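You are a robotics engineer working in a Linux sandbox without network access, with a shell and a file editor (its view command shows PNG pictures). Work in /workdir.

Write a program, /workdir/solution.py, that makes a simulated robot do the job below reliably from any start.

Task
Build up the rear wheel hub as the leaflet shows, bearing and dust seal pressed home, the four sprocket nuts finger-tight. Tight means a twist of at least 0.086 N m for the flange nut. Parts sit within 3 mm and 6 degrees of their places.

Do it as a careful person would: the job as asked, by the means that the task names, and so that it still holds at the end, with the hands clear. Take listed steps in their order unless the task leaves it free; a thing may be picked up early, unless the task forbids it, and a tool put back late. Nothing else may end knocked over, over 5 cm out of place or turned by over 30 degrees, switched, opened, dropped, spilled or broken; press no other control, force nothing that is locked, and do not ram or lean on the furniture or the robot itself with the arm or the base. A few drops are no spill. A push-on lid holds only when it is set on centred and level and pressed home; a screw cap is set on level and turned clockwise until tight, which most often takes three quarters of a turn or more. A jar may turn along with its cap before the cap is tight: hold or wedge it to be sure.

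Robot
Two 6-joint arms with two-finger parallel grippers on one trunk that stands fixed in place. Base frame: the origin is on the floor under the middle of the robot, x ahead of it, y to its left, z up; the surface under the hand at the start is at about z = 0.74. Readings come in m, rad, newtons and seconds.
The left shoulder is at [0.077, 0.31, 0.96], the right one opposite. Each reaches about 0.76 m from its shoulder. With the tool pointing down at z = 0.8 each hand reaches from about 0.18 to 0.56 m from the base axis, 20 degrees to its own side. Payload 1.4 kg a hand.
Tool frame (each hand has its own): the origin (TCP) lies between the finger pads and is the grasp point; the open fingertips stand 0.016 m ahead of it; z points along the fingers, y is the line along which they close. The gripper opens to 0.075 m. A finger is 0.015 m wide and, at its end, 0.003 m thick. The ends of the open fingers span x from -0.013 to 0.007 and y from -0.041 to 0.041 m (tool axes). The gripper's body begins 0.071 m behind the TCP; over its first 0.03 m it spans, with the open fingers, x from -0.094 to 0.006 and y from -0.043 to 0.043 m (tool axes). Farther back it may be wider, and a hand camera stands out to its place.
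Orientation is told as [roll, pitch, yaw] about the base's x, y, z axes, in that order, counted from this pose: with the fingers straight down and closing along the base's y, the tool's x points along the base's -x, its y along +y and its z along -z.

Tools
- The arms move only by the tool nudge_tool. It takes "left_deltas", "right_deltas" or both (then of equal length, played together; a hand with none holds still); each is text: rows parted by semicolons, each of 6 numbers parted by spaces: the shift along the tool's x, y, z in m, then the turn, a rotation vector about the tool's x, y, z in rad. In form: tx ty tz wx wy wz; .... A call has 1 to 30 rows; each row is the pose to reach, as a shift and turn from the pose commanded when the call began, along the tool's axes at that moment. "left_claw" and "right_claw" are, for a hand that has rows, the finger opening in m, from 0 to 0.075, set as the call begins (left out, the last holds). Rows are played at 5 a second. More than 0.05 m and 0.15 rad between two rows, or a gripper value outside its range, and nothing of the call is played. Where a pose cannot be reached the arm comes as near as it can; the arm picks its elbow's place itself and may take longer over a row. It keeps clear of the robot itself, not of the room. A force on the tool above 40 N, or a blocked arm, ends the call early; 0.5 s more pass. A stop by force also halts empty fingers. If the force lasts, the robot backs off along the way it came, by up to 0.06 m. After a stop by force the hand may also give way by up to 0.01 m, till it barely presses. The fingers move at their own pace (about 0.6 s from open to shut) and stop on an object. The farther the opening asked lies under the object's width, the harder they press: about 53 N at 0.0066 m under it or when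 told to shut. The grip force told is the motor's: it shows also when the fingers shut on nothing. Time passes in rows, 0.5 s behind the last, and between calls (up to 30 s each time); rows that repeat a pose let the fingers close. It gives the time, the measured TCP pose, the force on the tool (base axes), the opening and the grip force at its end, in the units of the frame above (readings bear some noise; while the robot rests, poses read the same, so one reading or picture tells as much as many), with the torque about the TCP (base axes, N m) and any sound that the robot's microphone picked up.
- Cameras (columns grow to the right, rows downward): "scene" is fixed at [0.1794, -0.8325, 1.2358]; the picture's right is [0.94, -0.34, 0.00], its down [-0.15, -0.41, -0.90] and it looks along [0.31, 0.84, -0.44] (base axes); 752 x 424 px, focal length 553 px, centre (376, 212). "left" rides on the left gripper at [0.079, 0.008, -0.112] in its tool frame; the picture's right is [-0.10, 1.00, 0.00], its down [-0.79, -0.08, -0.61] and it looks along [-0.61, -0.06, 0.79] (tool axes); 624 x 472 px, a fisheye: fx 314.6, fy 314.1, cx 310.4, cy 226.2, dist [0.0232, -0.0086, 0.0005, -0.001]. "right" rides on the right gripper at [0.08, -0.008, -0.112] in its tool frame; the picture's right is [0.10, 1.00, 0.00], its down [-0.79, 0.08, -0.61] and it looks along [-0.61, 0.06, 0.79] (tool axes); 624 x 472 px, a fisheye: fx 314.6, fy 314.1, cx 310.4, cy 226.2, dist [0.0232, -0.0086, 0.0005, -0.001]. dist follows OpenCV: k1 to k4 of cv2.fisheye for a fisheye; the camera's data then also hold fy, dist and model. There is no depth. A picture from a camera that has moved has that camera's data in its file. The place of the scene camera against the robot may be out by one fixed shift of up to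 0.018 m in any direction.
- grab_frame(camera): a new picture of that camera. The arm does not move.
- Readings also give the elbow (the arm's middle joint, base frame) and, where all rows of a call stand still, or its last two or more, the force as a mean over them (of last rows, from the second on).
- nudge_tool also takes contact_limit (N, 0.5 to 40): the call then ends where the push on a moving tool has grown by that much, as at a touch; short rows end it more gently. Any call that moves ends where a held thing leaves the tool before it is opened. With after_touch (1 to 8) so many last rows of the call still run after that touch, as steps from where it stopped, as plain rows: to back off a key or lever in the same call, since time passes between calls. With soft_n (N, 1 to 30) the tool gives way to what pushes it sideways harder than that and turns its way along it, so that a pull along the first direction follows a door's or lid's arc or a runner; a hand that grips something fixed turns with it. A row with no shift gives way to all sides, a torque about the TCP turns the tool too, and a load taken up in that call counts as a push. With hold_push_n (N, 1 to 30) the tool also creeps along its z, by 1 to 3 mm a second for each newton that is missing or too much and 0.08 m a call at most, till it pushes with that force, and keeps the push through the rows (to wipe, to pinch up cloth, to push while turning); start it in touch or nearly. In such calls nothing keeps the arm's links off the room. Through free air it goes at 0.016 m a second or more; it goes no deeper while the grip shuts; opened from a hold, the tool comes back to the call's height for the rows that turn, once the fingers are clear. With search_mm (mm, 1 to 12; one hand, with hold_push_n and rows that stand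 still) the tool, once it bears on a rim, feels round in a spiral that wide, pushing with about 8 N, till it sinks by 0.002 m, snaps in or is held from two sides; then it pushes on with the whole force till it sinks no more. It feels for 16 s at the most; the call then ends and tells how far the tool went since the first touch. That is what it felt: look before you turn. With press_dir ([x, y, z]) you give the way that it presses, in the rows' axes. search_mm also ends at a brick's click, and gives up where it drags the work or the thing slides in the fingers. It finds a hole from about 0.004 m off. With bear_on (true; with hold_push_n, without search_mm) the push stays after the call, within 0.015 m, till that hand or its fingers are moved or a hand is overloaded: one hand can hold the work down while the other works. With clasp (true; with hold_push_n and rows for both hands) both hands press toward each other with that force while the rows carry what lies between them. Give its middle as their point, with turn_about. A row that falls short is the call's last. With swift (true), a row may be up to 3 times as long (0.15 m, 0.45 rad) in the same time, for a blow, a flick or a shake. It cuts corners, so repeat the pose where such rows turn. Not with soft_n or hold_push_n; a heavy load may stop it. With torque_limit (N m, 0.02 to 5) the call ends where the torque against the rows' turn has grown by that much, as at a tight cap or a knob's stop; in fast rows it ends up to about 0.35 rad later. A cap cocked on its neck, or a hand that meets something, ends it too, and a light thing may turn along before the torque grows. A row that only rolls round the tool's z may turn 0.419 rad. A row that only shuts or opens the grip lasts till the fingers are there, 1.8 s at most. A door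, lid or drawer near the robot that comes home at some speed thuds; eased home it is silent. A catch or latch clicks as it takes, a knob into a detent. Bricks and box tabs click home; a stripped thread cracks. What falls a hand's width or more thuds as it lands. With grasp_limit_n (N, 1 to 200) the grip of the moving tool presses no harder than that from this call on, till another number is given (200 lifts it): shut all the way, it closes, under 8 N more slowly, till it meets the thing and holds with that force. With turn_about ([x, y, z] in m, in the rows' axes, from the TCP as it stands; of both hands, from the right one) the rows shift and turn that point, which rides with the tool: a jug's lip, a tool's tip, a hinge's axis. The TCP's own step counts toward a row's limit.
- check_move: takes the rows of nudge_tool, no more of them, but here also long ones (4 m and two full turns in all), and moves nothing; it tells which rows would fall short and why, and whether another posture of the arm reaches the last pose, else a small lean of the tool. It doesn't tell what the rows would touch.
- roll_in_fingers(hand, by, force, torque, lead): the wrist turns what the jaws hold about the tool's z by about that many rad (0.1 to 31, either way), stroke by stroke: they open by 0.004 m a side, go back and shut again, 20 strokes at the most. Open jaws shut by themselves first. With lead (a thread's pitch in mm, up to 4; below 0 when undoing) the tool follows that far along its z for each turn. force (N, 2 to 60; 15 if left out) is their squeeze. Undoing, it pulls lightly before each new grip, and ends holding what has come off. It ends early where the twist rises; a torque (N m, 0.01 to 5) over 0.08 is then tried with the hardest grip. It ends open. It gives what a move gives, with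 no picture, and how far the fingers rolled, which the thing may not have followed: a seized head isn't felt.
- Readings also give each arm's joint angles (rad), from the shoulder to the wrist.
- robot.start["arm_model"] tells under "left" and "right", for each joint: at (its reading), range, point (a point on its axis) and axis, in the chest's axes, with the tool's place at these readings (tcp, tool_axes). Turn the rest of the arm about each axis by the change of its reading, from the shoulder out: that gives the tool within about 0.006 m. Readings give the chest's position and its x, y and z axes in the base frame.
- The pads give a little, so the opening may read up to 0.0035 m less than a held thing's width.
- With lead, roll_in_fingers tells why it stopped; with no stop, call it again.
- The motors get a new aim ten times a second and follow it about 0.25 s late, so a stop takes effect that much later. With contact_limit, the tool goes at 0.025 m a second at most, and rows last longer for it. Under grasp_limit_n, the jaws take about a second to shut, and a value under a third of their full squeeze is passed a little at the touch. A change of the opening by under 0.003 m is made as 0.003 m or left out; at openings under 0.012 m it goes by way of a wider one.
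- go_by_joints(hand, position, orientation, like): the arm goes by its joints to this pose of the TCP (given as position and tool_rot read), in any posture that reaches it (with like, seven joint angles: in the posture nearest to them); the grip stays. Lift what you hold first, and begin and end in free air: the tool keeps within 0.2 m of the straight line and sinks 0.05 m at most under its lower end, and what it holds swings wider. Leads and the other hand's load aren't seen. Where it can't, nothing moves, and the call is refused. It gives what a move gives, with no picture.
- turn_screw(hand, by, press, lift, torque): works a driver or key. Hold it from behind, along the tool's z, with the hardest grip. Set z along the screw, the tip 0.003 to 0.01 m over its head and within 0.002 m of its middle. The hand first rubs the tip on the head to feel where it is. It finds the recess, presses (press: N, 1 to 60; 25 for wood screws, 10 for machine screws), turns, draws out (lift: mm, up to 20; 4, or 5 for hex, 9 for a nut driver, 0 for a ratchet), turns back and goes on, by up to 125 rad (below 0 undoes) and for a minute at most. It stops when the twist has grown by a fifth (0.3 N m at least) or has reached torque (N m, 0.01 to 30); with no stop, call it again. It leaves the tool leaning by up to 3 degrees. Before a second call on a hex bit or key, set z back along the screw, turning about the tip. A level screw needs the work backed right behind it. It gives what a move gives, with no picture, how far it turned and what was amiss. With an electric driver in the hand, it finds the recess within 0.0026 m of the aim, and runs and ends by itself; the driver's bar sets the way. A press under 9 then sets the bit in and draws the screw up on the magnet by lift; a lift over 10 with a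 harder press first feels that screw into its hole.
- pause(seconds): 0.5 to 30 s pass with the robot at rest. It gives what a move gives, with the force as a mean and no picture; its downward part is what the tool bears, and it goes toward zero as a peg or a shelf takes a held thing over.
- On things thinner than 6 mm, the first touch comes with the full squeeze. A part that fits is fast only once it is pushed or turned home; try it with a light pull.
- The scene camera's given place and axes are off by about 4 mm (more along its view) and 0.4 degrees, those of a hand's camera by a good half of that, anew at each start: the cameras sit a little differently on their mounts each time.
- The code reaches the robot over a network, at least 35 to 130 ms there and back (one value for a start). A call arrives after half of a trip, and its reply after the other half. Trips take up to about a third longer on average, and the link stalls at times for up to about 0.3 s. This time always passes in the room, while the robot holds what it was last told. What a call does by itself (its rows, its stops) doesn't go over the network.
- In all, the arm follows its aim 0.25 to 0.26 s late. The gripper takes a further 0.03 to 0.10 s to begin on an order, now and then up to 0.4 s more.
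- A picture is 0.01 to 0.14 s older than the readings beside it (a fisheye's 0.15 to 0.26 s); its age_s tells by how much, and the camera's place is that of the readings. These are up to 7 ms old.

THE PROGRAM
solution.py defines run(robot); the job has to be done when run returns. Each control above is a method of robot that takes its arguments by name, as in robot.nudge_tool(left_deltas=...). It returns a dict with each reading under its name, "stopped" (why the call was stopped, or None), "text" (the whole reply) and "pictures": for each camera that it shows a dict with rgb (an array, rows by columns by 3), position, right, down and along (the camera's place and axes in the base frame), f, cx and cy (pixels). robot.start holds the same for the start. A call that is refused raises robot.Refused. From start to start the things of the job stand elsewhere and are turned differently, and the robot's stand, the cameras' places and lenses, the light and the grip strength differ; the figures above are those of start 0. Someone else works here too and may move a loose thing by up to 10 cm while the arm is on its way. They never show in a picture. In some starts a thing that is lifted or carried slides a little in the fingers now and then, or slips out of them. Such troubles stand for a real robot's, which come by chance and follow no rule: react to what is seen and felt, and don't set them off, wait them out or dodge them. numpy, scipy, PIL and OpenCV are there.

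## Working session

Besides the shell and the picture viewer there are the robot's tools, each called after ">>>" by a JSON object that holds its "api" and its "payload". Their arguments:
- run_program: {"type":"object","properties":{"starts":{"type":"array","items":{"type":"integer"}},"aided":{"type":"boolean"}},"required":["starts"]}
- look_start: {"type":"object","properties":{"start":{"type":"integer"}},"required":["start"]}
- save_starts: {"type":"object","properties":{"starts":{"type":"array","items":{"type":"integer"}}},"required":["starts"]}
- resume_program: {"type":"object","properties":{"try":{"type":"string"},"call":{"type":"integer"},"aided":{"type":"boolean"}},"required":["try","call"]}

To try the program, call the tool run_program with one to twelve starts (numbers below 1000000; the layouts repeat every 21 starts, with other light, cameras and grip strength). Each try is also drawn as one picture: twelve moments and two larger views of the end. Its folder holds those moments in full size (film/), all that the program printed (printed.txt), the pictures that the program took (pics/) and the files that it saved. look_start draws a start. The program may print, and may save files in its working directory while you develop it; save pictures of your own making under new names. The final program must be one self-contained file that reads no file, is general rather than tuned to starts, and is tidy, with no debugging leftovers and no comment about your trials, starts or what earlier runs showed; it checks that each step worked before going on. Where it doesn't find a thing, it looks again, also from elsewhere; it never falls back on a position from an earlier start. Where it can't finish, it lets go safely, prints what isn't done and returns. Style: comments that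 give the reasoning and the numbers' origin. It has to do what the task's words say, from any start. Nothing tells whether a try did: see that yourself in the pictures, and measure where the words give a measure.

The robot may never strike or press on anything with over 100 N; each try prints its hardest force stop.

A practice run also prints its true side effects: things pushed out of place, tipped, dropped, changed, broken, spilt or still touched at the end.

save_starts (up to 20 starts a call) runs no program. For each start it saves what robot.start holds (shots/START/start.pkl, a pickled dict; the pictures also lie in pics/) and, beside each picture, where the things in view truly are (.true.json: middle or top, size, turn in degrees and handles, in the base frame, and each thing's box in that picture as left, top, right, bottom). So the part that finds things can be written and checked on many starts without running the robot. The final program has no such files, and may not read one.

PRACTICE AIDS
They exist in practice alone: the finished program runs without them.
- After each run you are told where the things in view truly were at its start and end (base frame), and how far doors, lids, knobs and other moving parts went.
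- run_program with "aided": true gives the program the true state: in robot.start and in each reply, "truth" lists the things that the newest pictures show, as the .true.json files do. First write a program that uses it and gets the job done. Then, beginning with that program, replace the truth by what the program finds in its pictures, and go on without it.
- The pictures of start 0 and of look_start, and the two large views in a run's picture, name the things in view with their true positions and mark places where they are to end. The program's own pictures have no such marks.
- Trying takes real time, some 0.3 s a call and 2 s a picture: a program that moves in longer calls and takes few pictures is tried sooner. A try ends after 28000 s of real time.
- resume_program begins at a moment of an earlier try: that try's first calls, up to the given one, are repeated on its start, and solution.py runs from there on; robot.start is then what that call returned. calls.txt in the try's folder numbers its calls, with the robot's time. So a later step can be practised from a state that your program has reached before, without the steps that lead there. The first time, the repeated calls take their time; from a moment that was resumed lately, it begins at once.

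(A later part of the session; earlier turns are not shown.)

```bash
cd /workdir && ls && wc -l src/* && cat dev/mk.sh
```

```text
__pycache__
an1.py
crop.py
dev
mont.py
pics
runs
shots
solution.py
src
src_ctx5
src_ctx8
src_ctx9
src_old
start0
v
    98 src/a_geometry.py
   171 src/b_shapes.py
   188 src/c_view.py
   203 src/d_arm.py
   343 src/e_bench.py
   321 src/f_hand.py
   681 src/g_job.py
  2005 total
#!/bin/bash
# dev build: mk.sh "{'until':3}"   final build: mk.sh final
cd /workdir
if [ "$1" = final ]; then cat src/[a-z]_*.py | grep -v '^ *LOG(' > solution.py; else echo "${1:-dict()}" > dev/cfg.txt; cat src/[a-z]_*.py dev/log.py > solution.py; fi
python -m py_compile solution.py
```

```bash
cd /workdir && cat src/g_job*
```

```text
# ---------------------------------------------------------------- the job

Plan = collections.namedtuple("Plan", "cost hand part grasp width goal")
# Heights of a part's foot over that of its base (the hub, later the carrier), in mm: at home, resting on the rim of its
# hole, where it is let down to, and below which it may be let go, if no more than `astray`. Small parts first feel for
# the rim, `aside` from the hole. The seal's rubber clings to the rim while it is held, and drops in once it is let go.
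Seat = collections.namedtuple("Seat", "home rim low inside aside astray", defaults=(0, 4))
SEATS = {TUBES: Seat(15, 49.7, 42, 46.5, 5), BEARINGS: Seat(50, 61.5, 56, 60.4, 5), DAMPERS: Seat(38, 62, 46, 57),
         CARRIERS: Seat(45.5, 61.5, 45, 50), UNITS: Seat(45.5, 61.5, 45, 50), SPROCKETS: Seat(24.3, 41, 38, 39.7), NUTS: Seat(30.3, 41, 37, 39.9, 6.5),
         SEALS: Seat(29, 37, 32, 38.5, astray=1.3), COLLARS: Seat(29, 36, 29, 33, 5)}
HOVER = 5.5                      # how many mm over the rim a part is lined up
# A hole takes a part from 1.5 mm off. If the pictures mislead by more, landing at these shifts makes up for it.
DITHER = np.array([(0, 0), (0, 0), (1.3, 0), (-1.3, 0), (0, 1.3), (0, -1.3)]) * MM
POCKETS = [turn(z=yaw + np.pi / 4) @ shift(POCKET * MM) for yaw in QUARTERS]
CROSSWISE = [shift(*np.array(STUDS[index]) * MM) for index in (0, 2, 1, 3)]
SURVEY = [(0.4, 0.45), (0.64, 0.45), (0.68, 0.16), (0.54, 0.02), (0.4, 0.13)]     # places to look at, on each hand's side
NUT_RANGE = 0.42                 # within this of a shoulder, upright fingers reach all studs of the hub
PITCH, STROKE, NUT_CLAW = 1.25 * MM, 120 * DEG, 22 * MM
# How far apart the fingertips stand to press on a part, and the forces that they try. Above 40 N the robot stops.
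PRESSES = {TUBES: (0.012, (3, 6)), BEARINGS: (0.027, (4, 10, 16, 22, 28, 34, 38)), DAMPERS: (0.03, (3, 6)), CARRIERS: (0.042, (4, 10, 16)),
           UNITS: (0.042, (4, 10)), SPROCKETS: (0.06, (3, 6)), SEALS: (0.028, (4, 10, 16, 22, 28, 34, 38)), COLLARS: (0.014, (3, 8, 14))}


class Job:
    def __init__(self, robot):
        self.bench, readings = Bench(), dict(robot.start)
        self.refusal = robot.Refused
        self.hands = [Hand(robot, side, readings, self.bench) for side in SHOULDERS]
        self.base = None             # the part that the next ones are lined up with
        self.base_yaw = 0.0          # its turn as last seen with nothing in the way
        self.base_seen = True        # whether the last look at it found it
        self.site = None             # where the hub is to be built up
        self.rack = None             # where the sprocket's rack is, and where the sprocket is to be drawn to
        self.pending = None          # a part that has been put in but may not be home yet, and its place

    def use(self, hand):
        """Gets the other hand out of the way."""
        for other in self.hands:
            if other is not hand:
                other.park()
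        return hand

    def nearest_hand(self, place):
        return min(self.hands, key=lambda hand: hand.range(place))

    # -- getting to know the arms and the bench

    def get_bearings(self):
        self.bench.parts, calibration, views = [], Calibration(self.hands), []
        for hand in self.hands:
            views += [self.use(hand).look_at((x, y * np.sign(SHOULDERS[hand.side][1]), TABLE), (0.33, 0.38, 0.44)) for x, y in SURVEY]
        for view in views[::2]:
            calibration.add_fingers(view)
        hub = self.spot_hub(views, calibration)
        for hand in self.hands[::-1]:
            views += self.circle_hub(self.use(hand), hub, calibration)
        self.map_bench(views, hub)
        # Parts to both sides of the hub extend the calibration over the bench.
        for part in self.bench.all(CARRIERS) + self.bench.all(DAMPERS):
            for view in self.bench.best_views(views, part.kind, part.pose, part)[:8]:
                fit = self.bench.refine(view, part.shape, part.pose, spread(10, 10, 5, 8), 8, part)
                if fit.match > SURE:
                    calibration.add(view, fit, part)
        misses = calibration.solve()
        LOG("cal", np.percentile(misses, (50, 75, 90, 100)), len(misses))
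        # With six values each, sightings that agree have squared misses of up to some 20.
        if np.percentile(misses, 85) > 50:
            raise Setback("the pictures don't agree on where the arms are")
        self.map_bench(views, hub)
        LOG("missing", [kind.name for kind in self.bench.missing()], self.bench.leaflet)

    def spot_hub(self, views, calibration):
        """Finds the hub while the cameras' places are still degrees off."""
        found = []
        for view in sorted(views, key=lambda view: abs(view.eye[1])):
            for _, guess in itertools.islice(self.bench.patches([view], HUBS), 4):
                if self.bench.best_views([view], HUBS, guess):
                    found.append((view.seek(HUB, guess, 30), view))
            if found and max(fit.match for fit, _ in found) > SURE:
                fit, view = max(found, key=lambda pair: pair[0].match)
                self.base = Part(HUBS, fit.pose)
                self.bench.parts.append(self.base)
                calibration.add(view, fit, self.base)
                calibration.solve()
                return self.base
        raise Setback("the hub isn't to be seen")

    def circle_hub(self, hand, hub, calibration):
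        """Looks at the hub from postures that differ as much as they can, and calibrates the arm on it."""
        for farthest, lean in ((0.3, 0.65), (0.35, 0.75), (0.45, 0.85)):
            poses = hand.vantages(hub.pose[:3, 3] + 0.05 * UP, np.arange(0.2, farthest + 0.01, 0.05), (-1.1, -0.55, 0, 0.55, 1.1), (-0.8, 0, 0.8))
            poses = poses[(poses[:, 2, 3] > TABLE + 0.135) & (poses[:, 2, 2] < -np.cos(lean))]
            if len(poses) > 15:
                break
        joints, order, views = hand.solve(poses) * [2, 2, 2, 1.5, 1.5, 0.7], [0], []
        while len(order) < min(8, len(poses)):
            order.append(length(joints[:, None] - joints[order]).min(axis=1).argmax())
        for pose in poses[sorted(order, key=lambda index: joints[index, 5]) if len(poses) else []]:
            hand.travel(pose, 0.05, rest=4)
            view = hand.look()
            fit = view.seek(HUB, hub.pose, 60)
            LOG("circle", hand.side, fit.match, offset(hub.pose, fit.pose))
            if fit.match > SURE:
                calibration.add(view, fit, hub)
                calibration.add_fingers(view)
                calibration.solve()
                views.append(view)
        if len(views) < 3:
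            raise Setback("too few views of the hub")
        return views

    def map_bench(self, views, hub):
        for view in views:
            view.locate()
        self.bench.parts = [hub]
        self.bench.chart(views)
        self.bench.search(views)
        self.rack = next(([part.pose[:2, 3]] * 2 for part in self.bench.all(SPROCKETS)), None)

    def look_for(self, kind, count, last=None, looks=30):
        """Looks until so many parts of a kind are known: where one was last or may be, then ever farther away."""
        anywhere = [np.array([x, y]) for x in (0.4, 0.55, 0.7) for y in np.arange(-0.6, 0.55, 0.16)]
        anywhere.sort(key=lambda place: -self.bench.gaps(place) if last is None else length(place - last))
        views, seen = [], []
        while len(self.bench.all(kind)) < count:
            hints = [place for _, which, place in sorted(self.bench.hints, key=lambda hint: -hint[0])
                     if which is kind and (last is None or length(place - last) < 0.2)]
            places = [place for place in [last] + hints + anywhere if place is not None and all(length(place - done) > 0.04 for done in seen)]
            if not places or len(seen) == looks:
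                return False
            seen.append(places[0])
            try:
                views.append(self.use(self.nearest_hand(places[0])).look_at((*places[0], TABLE)))
            except Setback as setback:
                print("Setback:", setback)
                continue
            self.bench.review(views[-1])
            self.bench.search(views[-3:])
            LOG("find", kind.name, places[0], [kind.name for kind in self.bench.missing()])
        return True

    def look_for_lost(self):
        """A part that lies where it isn't known might be knocked over, so it is looked for at once."""
        while self.bench.lost:
            kind, place = self.bench.lost.pop()
            self.look_for(kind, min(len(self.bench.all(kind)) + 1, kind.count), place, 6)

    def find(self, kind):
        """The parts of a kind that are still to be fitted; at least one."""
        self.look_for_lost()
        if not self.look_for(kind, sum(part.fitted for part in self.bench.all(kind)) + 1):
            raise Setback(f"no {kind.name} is to be found")
        return [part for part in self.bench.all(kind) if not part.fitted]

    # -- making room

    def in_the_way(self, sites):
        """For each loose part: whether it keeps the hub from being drawn to each of these sites."""
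        start, blocking = self.base.pose[:2, 3], {}
        for part in self.bench.parts:
            if part is not self.base:
                gaps = [np.minimum(off_line(disc[:2], start, sites) - 0.012, length(sites - disc[:2]) - 0.02) - disc[2] for disc in part.discs()]
                blocking[part] = np.min(gaps, axis=0) < HUBS.radius
        return blocking

    def choose_site(self):
        """A place where one hand reaches all studs upright and the other as much as can be, with few parts in the way."""
        main = self.nearest_hand(np.mean([part.pose[:2, 3] for part in self.bench.parts if part.kind in (HUBS, NUTS, CARRIERS, SPROCKETS)], axis=0))
        other = self.hands[1 - self.hands.index(main)]
        sites, margins = GRID[::2, ::2][self.bench.margin[::2, ::2] > 0.06], self.bench.margin[::2, ::2][self.bench.margin[::2, ::2] > 0.06]
        costs = (200 * np.maximum(main.range(sites) - NUT_RANGE + 0.005, 0) + 25 * np.maximum(other.range(sites) - 0.46, 0)
                 + 60 * np.maximum(0.08 - margins, 0) + 2 * length(sites - self.base.pose[:2, 3]))
        costs += sum(blocks * (1 + part.kind.weight / 3) for part, blocks in self.in_the_way(sites).items())
        self.site = sites[costs.argmin()]
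        LOG("site", self.site, costs.min(), self.base.pose[:2, 3])

    def spots(self, part):
        """Free places for a part in all its turns, as costs and poses; those near the hub's site cost least."""
        # A part that is tipped out needs room to fall.
        places, radius = GRID[::8, ::8], part.kind.radius + 0.02 * bool(part.kind.flips)
        room = np.minimum(self.bench.gaps(places, part), off_line(places, self.base.pose[:2, 3], self.site) - HUBS.radius - 0.015) - radius
        if self.rack is not None and part.kind is not SPROCKETS:
            room = np.minimum(room, off_line(places, *self.rack) - radius - 0.11)
        edge, way = self.bench.margin[::8, ::8] - radius, length(places - part.pose[:2, 3])
        far = np.min([hand.range(places) + max(hand.range(self.site) - 0.48, 0) * 2 for hand in self.hands], axis=0)
        costs = 6 * np.maximum(far - 0.44, 0) + 15 * np.maximum(0.05 - room, 0) + 10 * np.maximum(0.05 - edge, 0) + 0.5 * way
        free = (room > 0.02) & (edge > 0.012) & (way > 0.04) & (far < 0.68)
        spins = ALL_TURNS[::2]
        return np.repeat(costs[free], len(spins)), np.array([upright((*place, TABLE)) @ spins for place in places[free]]).reshape(-1, 4, 4)

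    def plans(self, hands, part, starts, goals, extra=0, leans=LEANS, rough=False):
        """From each pose in `starts`, the easiest way to take a part and bring it to one of the goals, which may cost `extra`.

        For a part that is slid, each goal is a row of poses along its way.
        """
        ways = goals.reshape(len(goals), -1, 4, 4)
        grasps, widths, leans, prices = part.kind.grasps(leans, rough)
        # A part that has to be taken off the hub again can't keep the fingers clear of the hub.
        but = [part] + [other for other in self.bench.parts if other.fitted and part.level > TABLE]
        plans = [Plan(np.inf, *[None] * 5)] * len(starts)
        for hand in hands:
            def taking(picks):
                poses = starts[:, None] @ grasps[picks]
                return hand.effort(poses, widths[picks] + GAP, 0.03, *but) + 0.4 * hand.blinded(poses, *but) + 0.25 * hand.repeats(poses)

            def putting(picks):
                return (hand.effort(ways[:, :, None] @ grasps[picks], widths[picks] + 0.01, 0.02, *but).max(axis=1).T + extra).T

            # The end with the fewer poses tells which grasps of each lean are worth trying at the other.
            costs = prices + (taking if len(starts) < len(goals) else putting)(slice(None)).min(axis=0)
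            few = 200 // max(len(starts), len(goals)) + 3
            picks = [index for value in set(leans) for index in np.argsort(np.where(leans == value, costs, np.inf))[:few]
                     if leans[index] == value and np.isfinite(costs[index])]
            if picks:
                ends = putting(picks)
                for start, totals in enumerate(taking(picks) + prices[picks] + ends.min(axis=0)):
                    best = totals.argmin()
                    if totals[best] < plans[start].cost:
                        plans[start] = Plan(totals[best], hand, part, grasps[picks[best]], widths[picks[best]], ways[ends[:, best].argmin(), -1])
        return plans

    def best_move(self, part, goals, costs, leans):
        """The easiest plan that takes a part to one of many goals, trying the cheapest goals first."""
        starts = part.pose @ part.kind.likenesses() if part.kind.flips else part.pose[None]
        for best in np.array_split(costs.argsort(), len(costs) // 500 + 1) if len(costs) else []:
            plan, start = min(zip(self.plans(self.hands, part, starts, goals[best], costs[best], leans, rough=True), starts), key=lambda pair: pair[0].cost)
            if plan.hand:
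                part.pose = start
                return plan
        return None

    def slide(self, part, goals, costs):
        """Drags a heavy part to one of these goals that no other part keeps it from. Returns whether there was a way."""
        runs = offset(part.pose, goals) * [1, 1, 0, 0, 0, 1]
        ways = np.array([[moved(part.pose, run * share) for share in (0.25, 0.5, 0.75, 1)] for run in runs])
        room = min(self.bench.gaps(part.pose[:2, 3], part), part.kind.radius + 0.008)
        free = self.bench.gaps(ways[..., :2, 3], part).min(axis=1) > room - MM
        plan = self.best_move(part, ways[free], costs[free], LEANS)
        if plan:
            LOG("drag", plan)
            self.use(plan.hand).take(part, plan.grasp, plan.width)
            plan.hand.drag(plan.goal)
        return bool(plan)

    def set_aside(self, part, onward=None, depth=2):
< truncated lines 248-396 >
...S[kind].rim + HOVER) * MM, kind.turns and kind is not NUTS
        for tolerance in np.array([0.6, 0.7, 0.8, 1.0, 1.2, 1.5, 2, 3]) * MM:
            hand.arrive(self.base.pose @ place @ shift(z=hover) @ inverse(hand.grip))
            miss = self.gauge(hand, place)
            if length(miss[:2]) + keyed * abs(miss[5]) * 0.02 < tolerance and abs(miss[2] - hover) < 4 * MM:
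                return miss
        raise Setback(f"the {kind.name} doesn't line up")

    def lower(self, hand, place):
        """Lets the held part down until it is seen to have gone into its place."""
        kind, seat = hand.part.kind, SEATS[hand.part.kind]
        if seat.aside:
            self.touch_off(hand, place)
        drift = np.zeros(2)
        for dither in DITHER:
            target = place @ shift(*dither - drift)
            above = self.line_up(hand, target)
            below = self.land(hand, target, above[2], seat.low * MM)
            if below[2] < seat.inside * MM and length(below[:2] + dither - drift) < seat.astray * MM:
                return
            # The soft arm slips sideways as it lands, and does so alike the next time.
            drift += 0.7 * (np.clip(below[:2] - above[:2], -2.5 * MM, 2.5 * MM) - drift)
        raise Setback(f"the {kind.name} doesn't go in")

    def put_in(self, hand, place):
        """Brings the held part to its place and lets go of it there."""
        seat = SEATS[hand.part.kind]
        self.gauge(hand, place, 25, hand.carry_over(self.base.pose @ place @ shift(z=(seat.rim + HOVER) * MM)))
        try:
            self.lower(hand, place)
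        except Setback:
            # What slips out of the fingers this near its place is first looked for in it.
            if not hand.slipped():
                raise
        hand.part.fitted, self.pending = True, (hand.part, place)
        hand.let_go(self.base.pose @ place @ shift(z=seat.home * MM))
        hand.rise()

    # -- getting parts home

    def height_of(self, view):
        """How far above home the part that was last put in sits; None, if it doesn't show."""
        part, place = self.pending
        home, others = self.base.pose @ place @ shift(z=SEATS[part.kind].home * MM), self.bench.around(part.pose, part)
        yaws, doubt = (NUTS.yaws(), spread(0.4, 2, 1.5, 10)) if part.kind is NUTS else ([0], spread(0.4, 2, 1.5, 1))
        fits = [view.fit(part.shape, home @ upright((0, 0, lift * MM), yaw), doubt, others)
                for lift in np.arange(0, SEATS[part.kind].rim - SEATS[part.kind].home + 2, 2.5) for yaw in yaws]
        fit = best_fit(fits)
        height = (inverse(home) @ fit.pose)[2, 3]
        LOG("height", part, height, fit, view)
        if fit.match > DOUBTFUL:
            part.pose = fit.pose
            return height
        return None

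    def check(self, hand, pose):
        """The height of the part that was last put in, seen from above this pose of the tool; if need be from other sides."""
        for roll in (0, 0.7, -0.7):
            if roll == 0 or hand.slack(self.base.pose @ shift(z=0.03) @ pose @ turn(z=roll)) > 0.05:
                height = self.height_of(self.visit(hand, pose @ turn(z=roll), SHUT))
                if height is not None:
                    return height
        return self.miss_pending()

    def miss_pending(self):
        (part, _), self.pending = self.pending, None
        self.bench.lose(part)
        raise Setback(f"the {part.kind.name} isn't in its place")

    def pressing(self, top, opening, spins):
        """The hand and the pose of its tool, in the base's frame, that set the fingertips most upright on this point of it."""
        poses = np.array([top @ spin @ tool_pose((0, 0, 0), 0, lean) @ shift(z=-TIPS) for lean in LEANS[:7] for spin in spins])
        costs = np.array([hand.effort(shift(z=0.02) @ self.base.pose @ poses, opening, 0.015, *self.fitted()) + 3 * length(poses[:, :2, 2])
                          + 0.3 * hand.parked() for hand in self.hands])
        if np.isinf(costs.min()):
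            raise Setback("no way to press")
        side, best = np.unravel_index(costs.argmin(), costs.shape)
        return self.hands[side], poses[best]

    def press(self, hand, pose, opening, forces, proud=0.0):
        """Presses with the tool at this pose on the base, harder and harder until it snaps. Returns how far above it the tool stays.

        The part may stand higher than that by `proud`.
        """
        hand.travel(shift(z=proud + 0.015) @ self.base.pose @ pose, opening, rest=0)
        hand.arrive(shift(z=proud + 8 * MM) @ self.base.pose @ pose)
        hand.creep(shift(z=-2 * MM) @ self.base.pose @ pose)
        for force in forces:
            stop = hand.bear(force)
            LOG("press", force, self.pending[0].fast, offset(self.base.pose @ pose, hand.pose()))
            if stop or self.pending[0].fast:
                break
        hand.bear(2)
        view = hand.look()
        self.see_base(view, 10)
        height = apply(inverse(self.base.pose) @ view.tool, (0, 0, TIPS))[2] - apply(pose, (0, 0, TIPS))[2]
        LOG("tips", height / MM)
        hand.bear(0)
        hand.rise()
        return height

    def seat(self, kind, places):
        """Puts a part of this kind into one of these places, and sees that it is home."""
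        if not self.pending:
            self.put_in(*self.fetch(kind, places, self.hands, kind.leans[:4 if kind is SEALS else 6]))
        part, place = self.pending
        opening, forces = PRESSES[kind]
        top = place @ shift(z=SEATS[kind].home * MM + part.shape.height)
        hand, pose = self.pressing(top, opening, ALL_TURNS[::12] if kind is DAMPERS else ALL_TURNS)
        felt = np.inf
        for attempt in range(4):
            if kind is DAMPERS:
                # Black in a dark pocket shows its height poorly, and it often hangs on a rib: it is pushed down and felt for.
                self.visit(hand, pose, SHUT)
                felt = self.press(hand, pose, opening, np.multiply(forces, 1 + attempt / 2), 0.02)
                if felt < -6 * MM:
                    self.miss_pending()
                home, part.pose = felt < 2.5 * MM, self.base.pose @ place @ shift(z=SEATS[kind].home * MM + felt * (felt > 2.5 * MM))
            else:
                # A picture gives a small part's height only to 3 mm; the fingertips that have pressed on it do better.
                # A push fit stands only 1 mm proud before it is pressed: its snap tells, or else the hardest push.
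                height = self.check(hand, pose)
                fast = kind not in (BEARINGS, SEALS) or attempt > 1 or part.fast
                home = fast and (height < 3 * MM or felt < 3.5 * MM)
                if not home and attempt < 3:
                    felt = height + self.press(hand, shift(z=height) @ pose, opening, forces)
            if home:
                part.fast, self.pending = True, None
                return part
        part.fitted, part.level, self.pending = False, part.pose[2, 3], None
        raise Setback(f"the {kind.name} doesn't sit right, and has to come out again")

    def fit_tube(self):
        # Someone may have moved the hub again. While it is empty, it can be drawn back.
        if not self.pending and (not self.base.fitted or length(self.base.pose[:2, 3] - self.site) > 0.03):
            self.base.fitted = False
            self.draw_hub_near()
        self.seat(TUBES, [np.eye(4)])

    def fit_damper(self):
        filled = [part.pose[:2, 3] for part in self.bench.all(DAMPERS) if part.fitted]
        self.seat(DAMPERS, [place for place in POCKETS if all(length((self.base.pose @ place)[:2, 3] - at) > 0.02 for at in filled)])

    def fit_carrier(self, kind=CARRIERS):
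        self.base = self.seat(kind, [np.eye(4)])
        self.base.level = TABLE + SEATS[CARRIERS].home * MM

    def fit_sprocket(self):
        self.seat(SPROCKETS, [np.eye(4)])
        self.base.shape = CROWN

    def fit_nut(self, stud):
        """Sets a nut on a stud and runs it down, a third of a turn a stroke."""
        hand, at, home = self.nearest_hand(self.base.pose[:2, 3]), (self.base.pose @ stud)[:3, 3], SEATS[NUTS].home * MM
        # A stroke is centred on the middle of the wrist's roll. There the arm reaches least far, and may need a little lean.
        ahead = heading(at - SHOULDERS[hand.side])
        lean = next((lean for lean in LEANS[:3] if hand.slack(tool_pose(at + 0.075 * UP, ahead, lean)) > 0.1), LEANS[3])
        start = stud @ turn(z=ahead + STROKE / 2 - yaw_of(self.base.pose))
        if not self.pending:
            self.fetch(NUTS, [stud], [hand], (lean,))
            self.put_in(hand, start @ turn(z=-heading(-inverse(hand.grip)[:3, 0])))
        grasp = tool_pose((0, 0, home + 5.5 * MM), 0, lean) @ shift(z=-TIPS)

        def swept(share):
            """The tool's pose when so much of a stroke is done."""
            return self.base.pose @ start @ upright((0, 0, max(height - share * PITCH / 3, 0)), -share * STROKE) @ grasp

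        height = self.check(hand, start @ grasp)
        hand.travel(shift(z=0.02) @ swept(0), NUT_CLAW, rest=0)
        hand.arrive(swept(0))
        trim = np.zeros(3)
        for count in range(1, 31):
            tight = self.twist(hand, swept)
            if not 9.5 * MM < hand.opening() < 18 * MM:
                raise Setback("the fingers miss the nut")
            if tight:
                hand.work_jaws(NUT_CLAW)
                hand.rise()
                if self.check(hand, start @ grasp) > 3.5 * MM:
                    raise Setback("the nut is tight before it is down")
                self.pending = None
                return
            height -= PITCH / 3
            back = [hand.solve(shift(*trim * min(2 - 2 * share, 1)) @ swept(share)) for share in np.r_[np.linspace(1, 0, 17)[1:], 0]]
            hand.move([hand.aim] * 2 + hand.through(back, 0.02), NUT_CLAW)
            # Friction and sag leave the way back some millimetres short, alike each time.
            trim = np.clip(trim + 0.5 * offset(hand.pose(), swept(0))[:3], -5 * MM, 5 * MM)
            LOG("stroke", count, height, offset(swept(0), hand.pose()))
            if count % 3 == 0:
                view = hand.look()
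                self.see_base(view, 15)
                height = self.height_of(view) or height
        raise Setback("the nut doesn't run down")

    @staticmethod
    def twist(hand, swept):
        """One stroke with the fingers shut. Returns whether the nut has become tight."""
        shares = np.r_[np.linspace(0, 1, 17)[1:], 1]
        path = [hand.aim] * 3 + hand.through([hand.solve(swept(share)) for share in shares], 0.02)
        while hand.play(path, 0, torque_limit=0.15):
            # The roll joint gives 0.1 rad per N m and has 0.1 N m of friction: a lag of 0.033 rad is a twist of over 0.2 N m.
            here = hand.pose()
            for angle in np.arange(1, 13) * 0.025:
                hand.move([hand.solve(here @ turn(z=angle))] * 2, 0)
                LOG("lag", angle, (hand.aim - hand.joints())[5], hand.readings[hand.side + "_wrist_torque"][2])
                if (hand.aim - hand.joints())[5] > 0.033:
                    return True
            done = offset(hand.pose(), swept(0))[5] / STROKE
            path = hand.through([hand.solve(swept(share)) for share in shares if share > done], 0.02)
        return False

    def secure_bearing(self):
        """A jolt through the carrier can pop the bearing. Then the carrier comes off, for it to be pressed again."""
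        (hub,), (bearing,) = self.bench.all(HUBS), self.bench.all(BEARINGS)
        if not bearing.fast and self.base is not hub:
            self.bench.unite(self.base)
            self.base = hub
        if not bearing.fast and not self.pending:
            while (unit := self.find(UNITS)[0]).level > TABLE:
                self.set_aside(unit, self.fitting(UNITS, [np.eye(4)], self.hands, UNITS.leans))
            self.pending = bearing, np.eye(4)
        if self.pending and self.pending[0] is bearing:
            self.seat(BEARINGS, [np.eye(4)])
        if self.base is hub:
            self.fit_carrier(UNITS)
        if not bearing.fast:
            raise Setback("the bearing has come loose again")

    # -- carrying on after setbacks

    def recover(self):
        """Frees the hands (a part that is still held is stood on the bench), and looks for what got lost."""
        for hand in self.hands:
            part = hand.part
            if part and (hand.slipped() or (hand.pose() @ hand.grip)[2, 3] < TABLE + 0.015):
                self.bench.lose(hand.let_go(hand.pose() @ hand.grip))
            elif part:
                hand.rise()
                costs, goals = self.spots(part)
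                hand.set_down(goals[(costs + hand.effort(goals @ inverse(hand.grip), hand.width + 0.01, 0.02)).argmin()])
                # It may not have gone in because it isn't what it was taken for, or not that way up.
                self.bench.lose(part)
            elif hand.readings[hand.side + "_grip_force"] > 3:
                hand.work_jaws(hand.opening() + GAP)
            hand.rise()
        if not self.base_seen:
            # From 0.35 m the search in one picture covers the 0.1 m by which someone may have moved it.
            place = self.base.pose[:3, 3]
            self.see_base(self.use(self.nearest_hand(place[:2])).look_at(place, (0.35, 0.42, 0.3)), 25)
        self.look_for_lost()

    def persevere(self, step):
        """Does a step, with fresh tries after setbacks. Returns whether it got done."""
        for hand in self.hands:
            hand.tried = []
        for _ in range(12):
            try:
                self.recover()
                step()
                return True
            except (Setback, self.refusal) as setback:
                print("Setback:", setback)
        return False

    def withdraw(self):
        for hand in self.hands:
            hand.park()

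    def steps(self):
        """The leaflet's steps, in its order."""
        centre = [np.eye(4)]
        return ([("finding the parts", self.get_bearings), ("drawing the hub near", self.draw_hub_near),
                 ("distance tube", self.fit_tube), ("bearing", lambda: self.seat(BEARINGS, centre))]
                + [(f"damper {number}", self.fit_damper) for number in (1, 2, 3, 4)]
                + [("carrier", self.fit_carrier), ("sprocket", self.fit_sprocket)]
                + [(f"nut {number}", functools.partial(self.fit_nut, stud)) for number, stud in enumerate(CROSSWISE, 1)]
                + [("dust seal", lambda: self.seat(SEALS, centre)), ("securing the bearing", self.secure_bearing), ("collar", lambda: self.seat(COLLARS, centre))])


def run(robot):
    job = Job(robot)
    left = job.steps()
    while left and job.persevere(left[0][1]):
        print("Done:", left.pop(0)[0])
    job.persevere(job.withdraw)
    print("Not done: " + ", ".join(name for name, _ in left) if left else "The hub is built up.")
```

```bash
cd /workdir && sed -n 246,398p src/g_job.py
```

```text
    def set_aside(self, part, onward=None, depth=2):
        """Moves a part to a free place from where `onward` costs little, and turns it over if it has fallen.

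        If it can't be lifted, it is dragged or raked nearer, or its nearest neighbour is moved.
        """
        costs, goals = self.spots(part)
        if part.kind.flips:
            flipped = np.concatenate([shift(z=2 * MM) @ goals @ flip for flip in part.kind.flips])
            plan = self.best_move(part, flipped, np.add.outer(np.linspace(0, 0.5, len(part.kind.flips)), costs).ravel(), FLIP_LEANS)
            if plan:
                LOG("flip", plan)
                self.use(plan.hand).take(part, plan.grasp, plan.width)
                return plan.hand.tip_out(plan.goal)
        elif onward and len(goals):
            # A light part may get there in several moves.
            costs += np.minimum([plan.cost for plan in onward(part, goals)], np.inf if part.kind is SPROCKETS else 2.5) * 1.5
        plan, hand = self.best_move(part, goals, costs, part.kind.leans), self.nearest_hand(part.pose[:2, 3])
        if plan:
            LOG("ferry", plan)
            self.use(plan.hand).take(part, plan.grasp, plan.width)
            return plan.hand.set_down(plan.goal)
        lane = [part.pose[:2, 3]] * 2
        if part.kind is SPROCKETS and len(goals):
            unturned = abs(offset(part.pose, goals)[:, 5]) < 0.3
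            if self.slide(part, goals[unturned], costs[unturned]):
                return None
            lane = self.rack = [lane[0], goals[costs.argmin(), :2, 3]]
        elif hand.range(lane[0]) > 0.62 and self.use(hand).rake(part):
            return None
        gaps = {other: off_line(other.pose[:2, 3], *lane) - other.kind.radius for other in self.bench.parts
                if other is not part and other is not self.base and not other.fitted}
        # What lies farther off than the hand is long can't be what hinders it.
        if not depth or min(gaps.values(), default=1) > part.kind.radius + 0.15:
            raise Setback(f"no way to take the {part.kind.name}")
        return self.set_aside(min(gaps, key=gaps.get), None, depth - 1)

    def draw_hub_near(self):
        """The hub stands beyond the reach of upright fingers, so it is slid to the front of the bench."""
        self.base, = self.find(HUBS)
        self.choose_site()
        hub, tolerance = self.base, 8 * MM
        for _ in range(14):
            self.look_for_lost()
            blocking = [part for part, blocks in self.in_the_way(self.site).items() if blocks]
            if length(hub.pose[:2, 3] - self.site) < tolerance:
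                hub.fitted = True
                return
            if blocking:
                self.set_aside(min(blocking, key=lambda part: part.kind.weight + part.pose[0, 3]))
                continue
            yaws = np.arange(-2, 3) * 0.3
            # The soft arm trails by some 7 mm as it drags.
            way, tolerance = self.site - hub.pose[:2, 3], tolerance + 3 * MM
            goals = np.array([upright((*self.site + way / length(way) * 7 * MM, TABLE), yaw_of(hub.pose) + yaw) for yaw in yaws])
            if not self.slide(hub, goals, 0.3 * abs(yaws)):
                raise Setback("no way to take hold of the hub")
        raise Setback("the hub doesn't get to its place")

    # -- putting parts in

    def fitted(self):
        return [part for part in self.bench.parts if part.fitted]

    def see_base(self, view, pixels, *held):
        """Takes the base's pose from a view, and that of the parts on it along with it."""
        base, fitted = self.base, self.fitted()
        riders = [part for part in fitted if part is not base and (part.kind is not SPROCKETS or base.shape is not CROWN)]

        def others(pose):
            change = pose @ inverse(base.pose)
            return [(part.shape, change @ part.pose) for part in riders] + self.bench.around(pose, *fitted) + list(held)

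        def fit_from(start):
            return view.fit(base.shape, start, spread(3, 2, 0.6, 0.5 if held else 3), others(start), reach=5)

        # A held part hides the studs or ribs that tell the turn.
        guess = upright((*base.pose[:2, 3], base.level), self.base_yaw if held else yaw_of(base.pose))
        fit = best_fit(map(fit_from, (guess, view.slide(base.shape, guess, pixels, others(guess)))))
        if not held:
            if fit.match < DOUBTFUL + 0.1:
                fit = best_fit([fit, view.seek(base.shape, guess, 130)])
            fits = [fit] + [fit_from(upright((*fit.pose[:2, 3], base.level), yaw_of(guess) + yaw)) for yaw in QUARTER_TURN]
            # Ribs or studs that match add at least 0.05; where they are covered, the turn is let be.
            fit = max(fits, key=lambda fit: fit.match - 0.025 * (abs(offset(guess, fit.pose)[5]) > 3 * DEG))
        LOG("base", view, fit, others(fit.pose), held)
        self.base_seen = fit.match > DOUBTFUL
        if not self.base_seen:
            raise Setback("the hub isn't where it was")
        self.base_yaw = self.base_yaw if held else yaw_of(fit.pose)
        change = fit.pose @ inverse(base.pose)
        for part in fitted:
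            part.pose = change @ part.pose

    def visit(self, hand, pose, opening):
        """Looks at the base from above this pose of the tool in its frame. The two arms see it some millimetres apart."""
        pose = self.use(hand).climb(self.base.pose @ pose, self.bench.skyline() + 0.02)[-1]
        hand.travel(pose, opening, rest=4)
        view = hand.look()
        self.see_base(view, 25)
        return view

    def fitting(self, kind, places, hands, leans):
        """A function that plans how a part of this kind gets from each of some poses to above one of these places."""
        hovering = shift(z=(SEATS[kind].rim + HOVER) * MM) @ (ALL_TURNS if kind is NUTS else kind.likenesses())
        return lambda part, starts: self.plans(hands, part, starts, np.concatenate([self.base.pose @ place @ hovering for place in places]), leans=leans)

    def fetch(self, kind, places, hands, leans):
        """Takes a part that can go to one of these places on the base. Returns the hand, and the place as the part will have it."""
        onward = self.fitting(kind, places, hands, leans)
        for _ in range(7):
            loose = self.find(kind)
            plan = min((onward(part, part.pose[None])[0] for part in loose if part.kind is kind), key=lambda plan: plan.cost, default=None)
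            if plan and plan.cost < 1.0:
                LOG("fetch", plan)
                goal = inverse(self.base.pose) @ plan.goal
                self.visit(plan.hand, goal @ plan.grasp, SHUT)
                plan.hand.take(plan.part, plan.grasp, plan.width)
                return plan.hand, goal @ shift(z=-(SEATS[kind].rim + HOVER) * MM)
            self.set_aside(min(loose, key=lambda part: length(part.pose[:2, 3] - self.site)), onward)
        raise Setback(f"no way to bring the {kind.name}")

    def gauge(self, hand, place, pixels=5, view=None):
        """From one view: the held part's shift and turn from its place."""
        view = view or hand.look()
        held = hand.see_held(view, *self.bench.around(self.base.pose))
        self.see_base(view, pixels, (hand.part.shape, held.pose))
        miss = offset(np.eye(4), inverse(self.base.pose @ place) @ held.pose)
        LOG("gauge", miss, held, view, hand)
        return miss

    def land(self, hand, place, height, low):
        """Lets the held part down from one height over its place to another, and has it bear lightly on what it meets."""
        hand.creep(shift(z=low - height) @ hand.pose())
        hand.bear(2.5)
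        return self.gauge(hand, place)

    def touch_off(self, hand, place):
        """A picture gives a small part's direction well and its range poorly. Resting it on the rim, whose height is known, mends that."""
        seat = SEATS[hand.part.kind]
        hand.arrive(self.base.pose @ place @ shift(z=(seat.rim + HOVER + 2) * MM) @ inverse(hand.grip) @ shift(y=seat.aside * MM))
        miss = self.land(hand, place, self.gauge(hand, place)[2], (seat.rim - 3) * MM)
        excess, ray = miss[2] - seat.rim * MM, hand.grip[:3, 3] - hand.mount()[:3, 3]
        LOG("touch", excess / MM)
        if abs(excess) < 5 * MM and abs(length(miss[:2]) - seat.aside * MM) < 3.5 * MM:
            hand.grip = shift(*ray * excess / -(hand.pose()[2, :3] @ ray)) @ hand.grip

    def line_up(self, hand, place):
        """Brings the held part over a place. Friction scatters the arrivals by a millimetre, so it takes a few."""
        kind = hand.part.kind
        hover, keyed = (SEATS[kind].rim + HOVER) * MM, kind.turns and kind is not NUTS
        for tolerance in np.array([0.6, 0.7, 0.8, 1.0, 1.2, 1.5, 2, 3]) * MM:
            hand.arrive(self.base.pose @ place @ shift(z=hover) @ inverse(hand.grip))
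```

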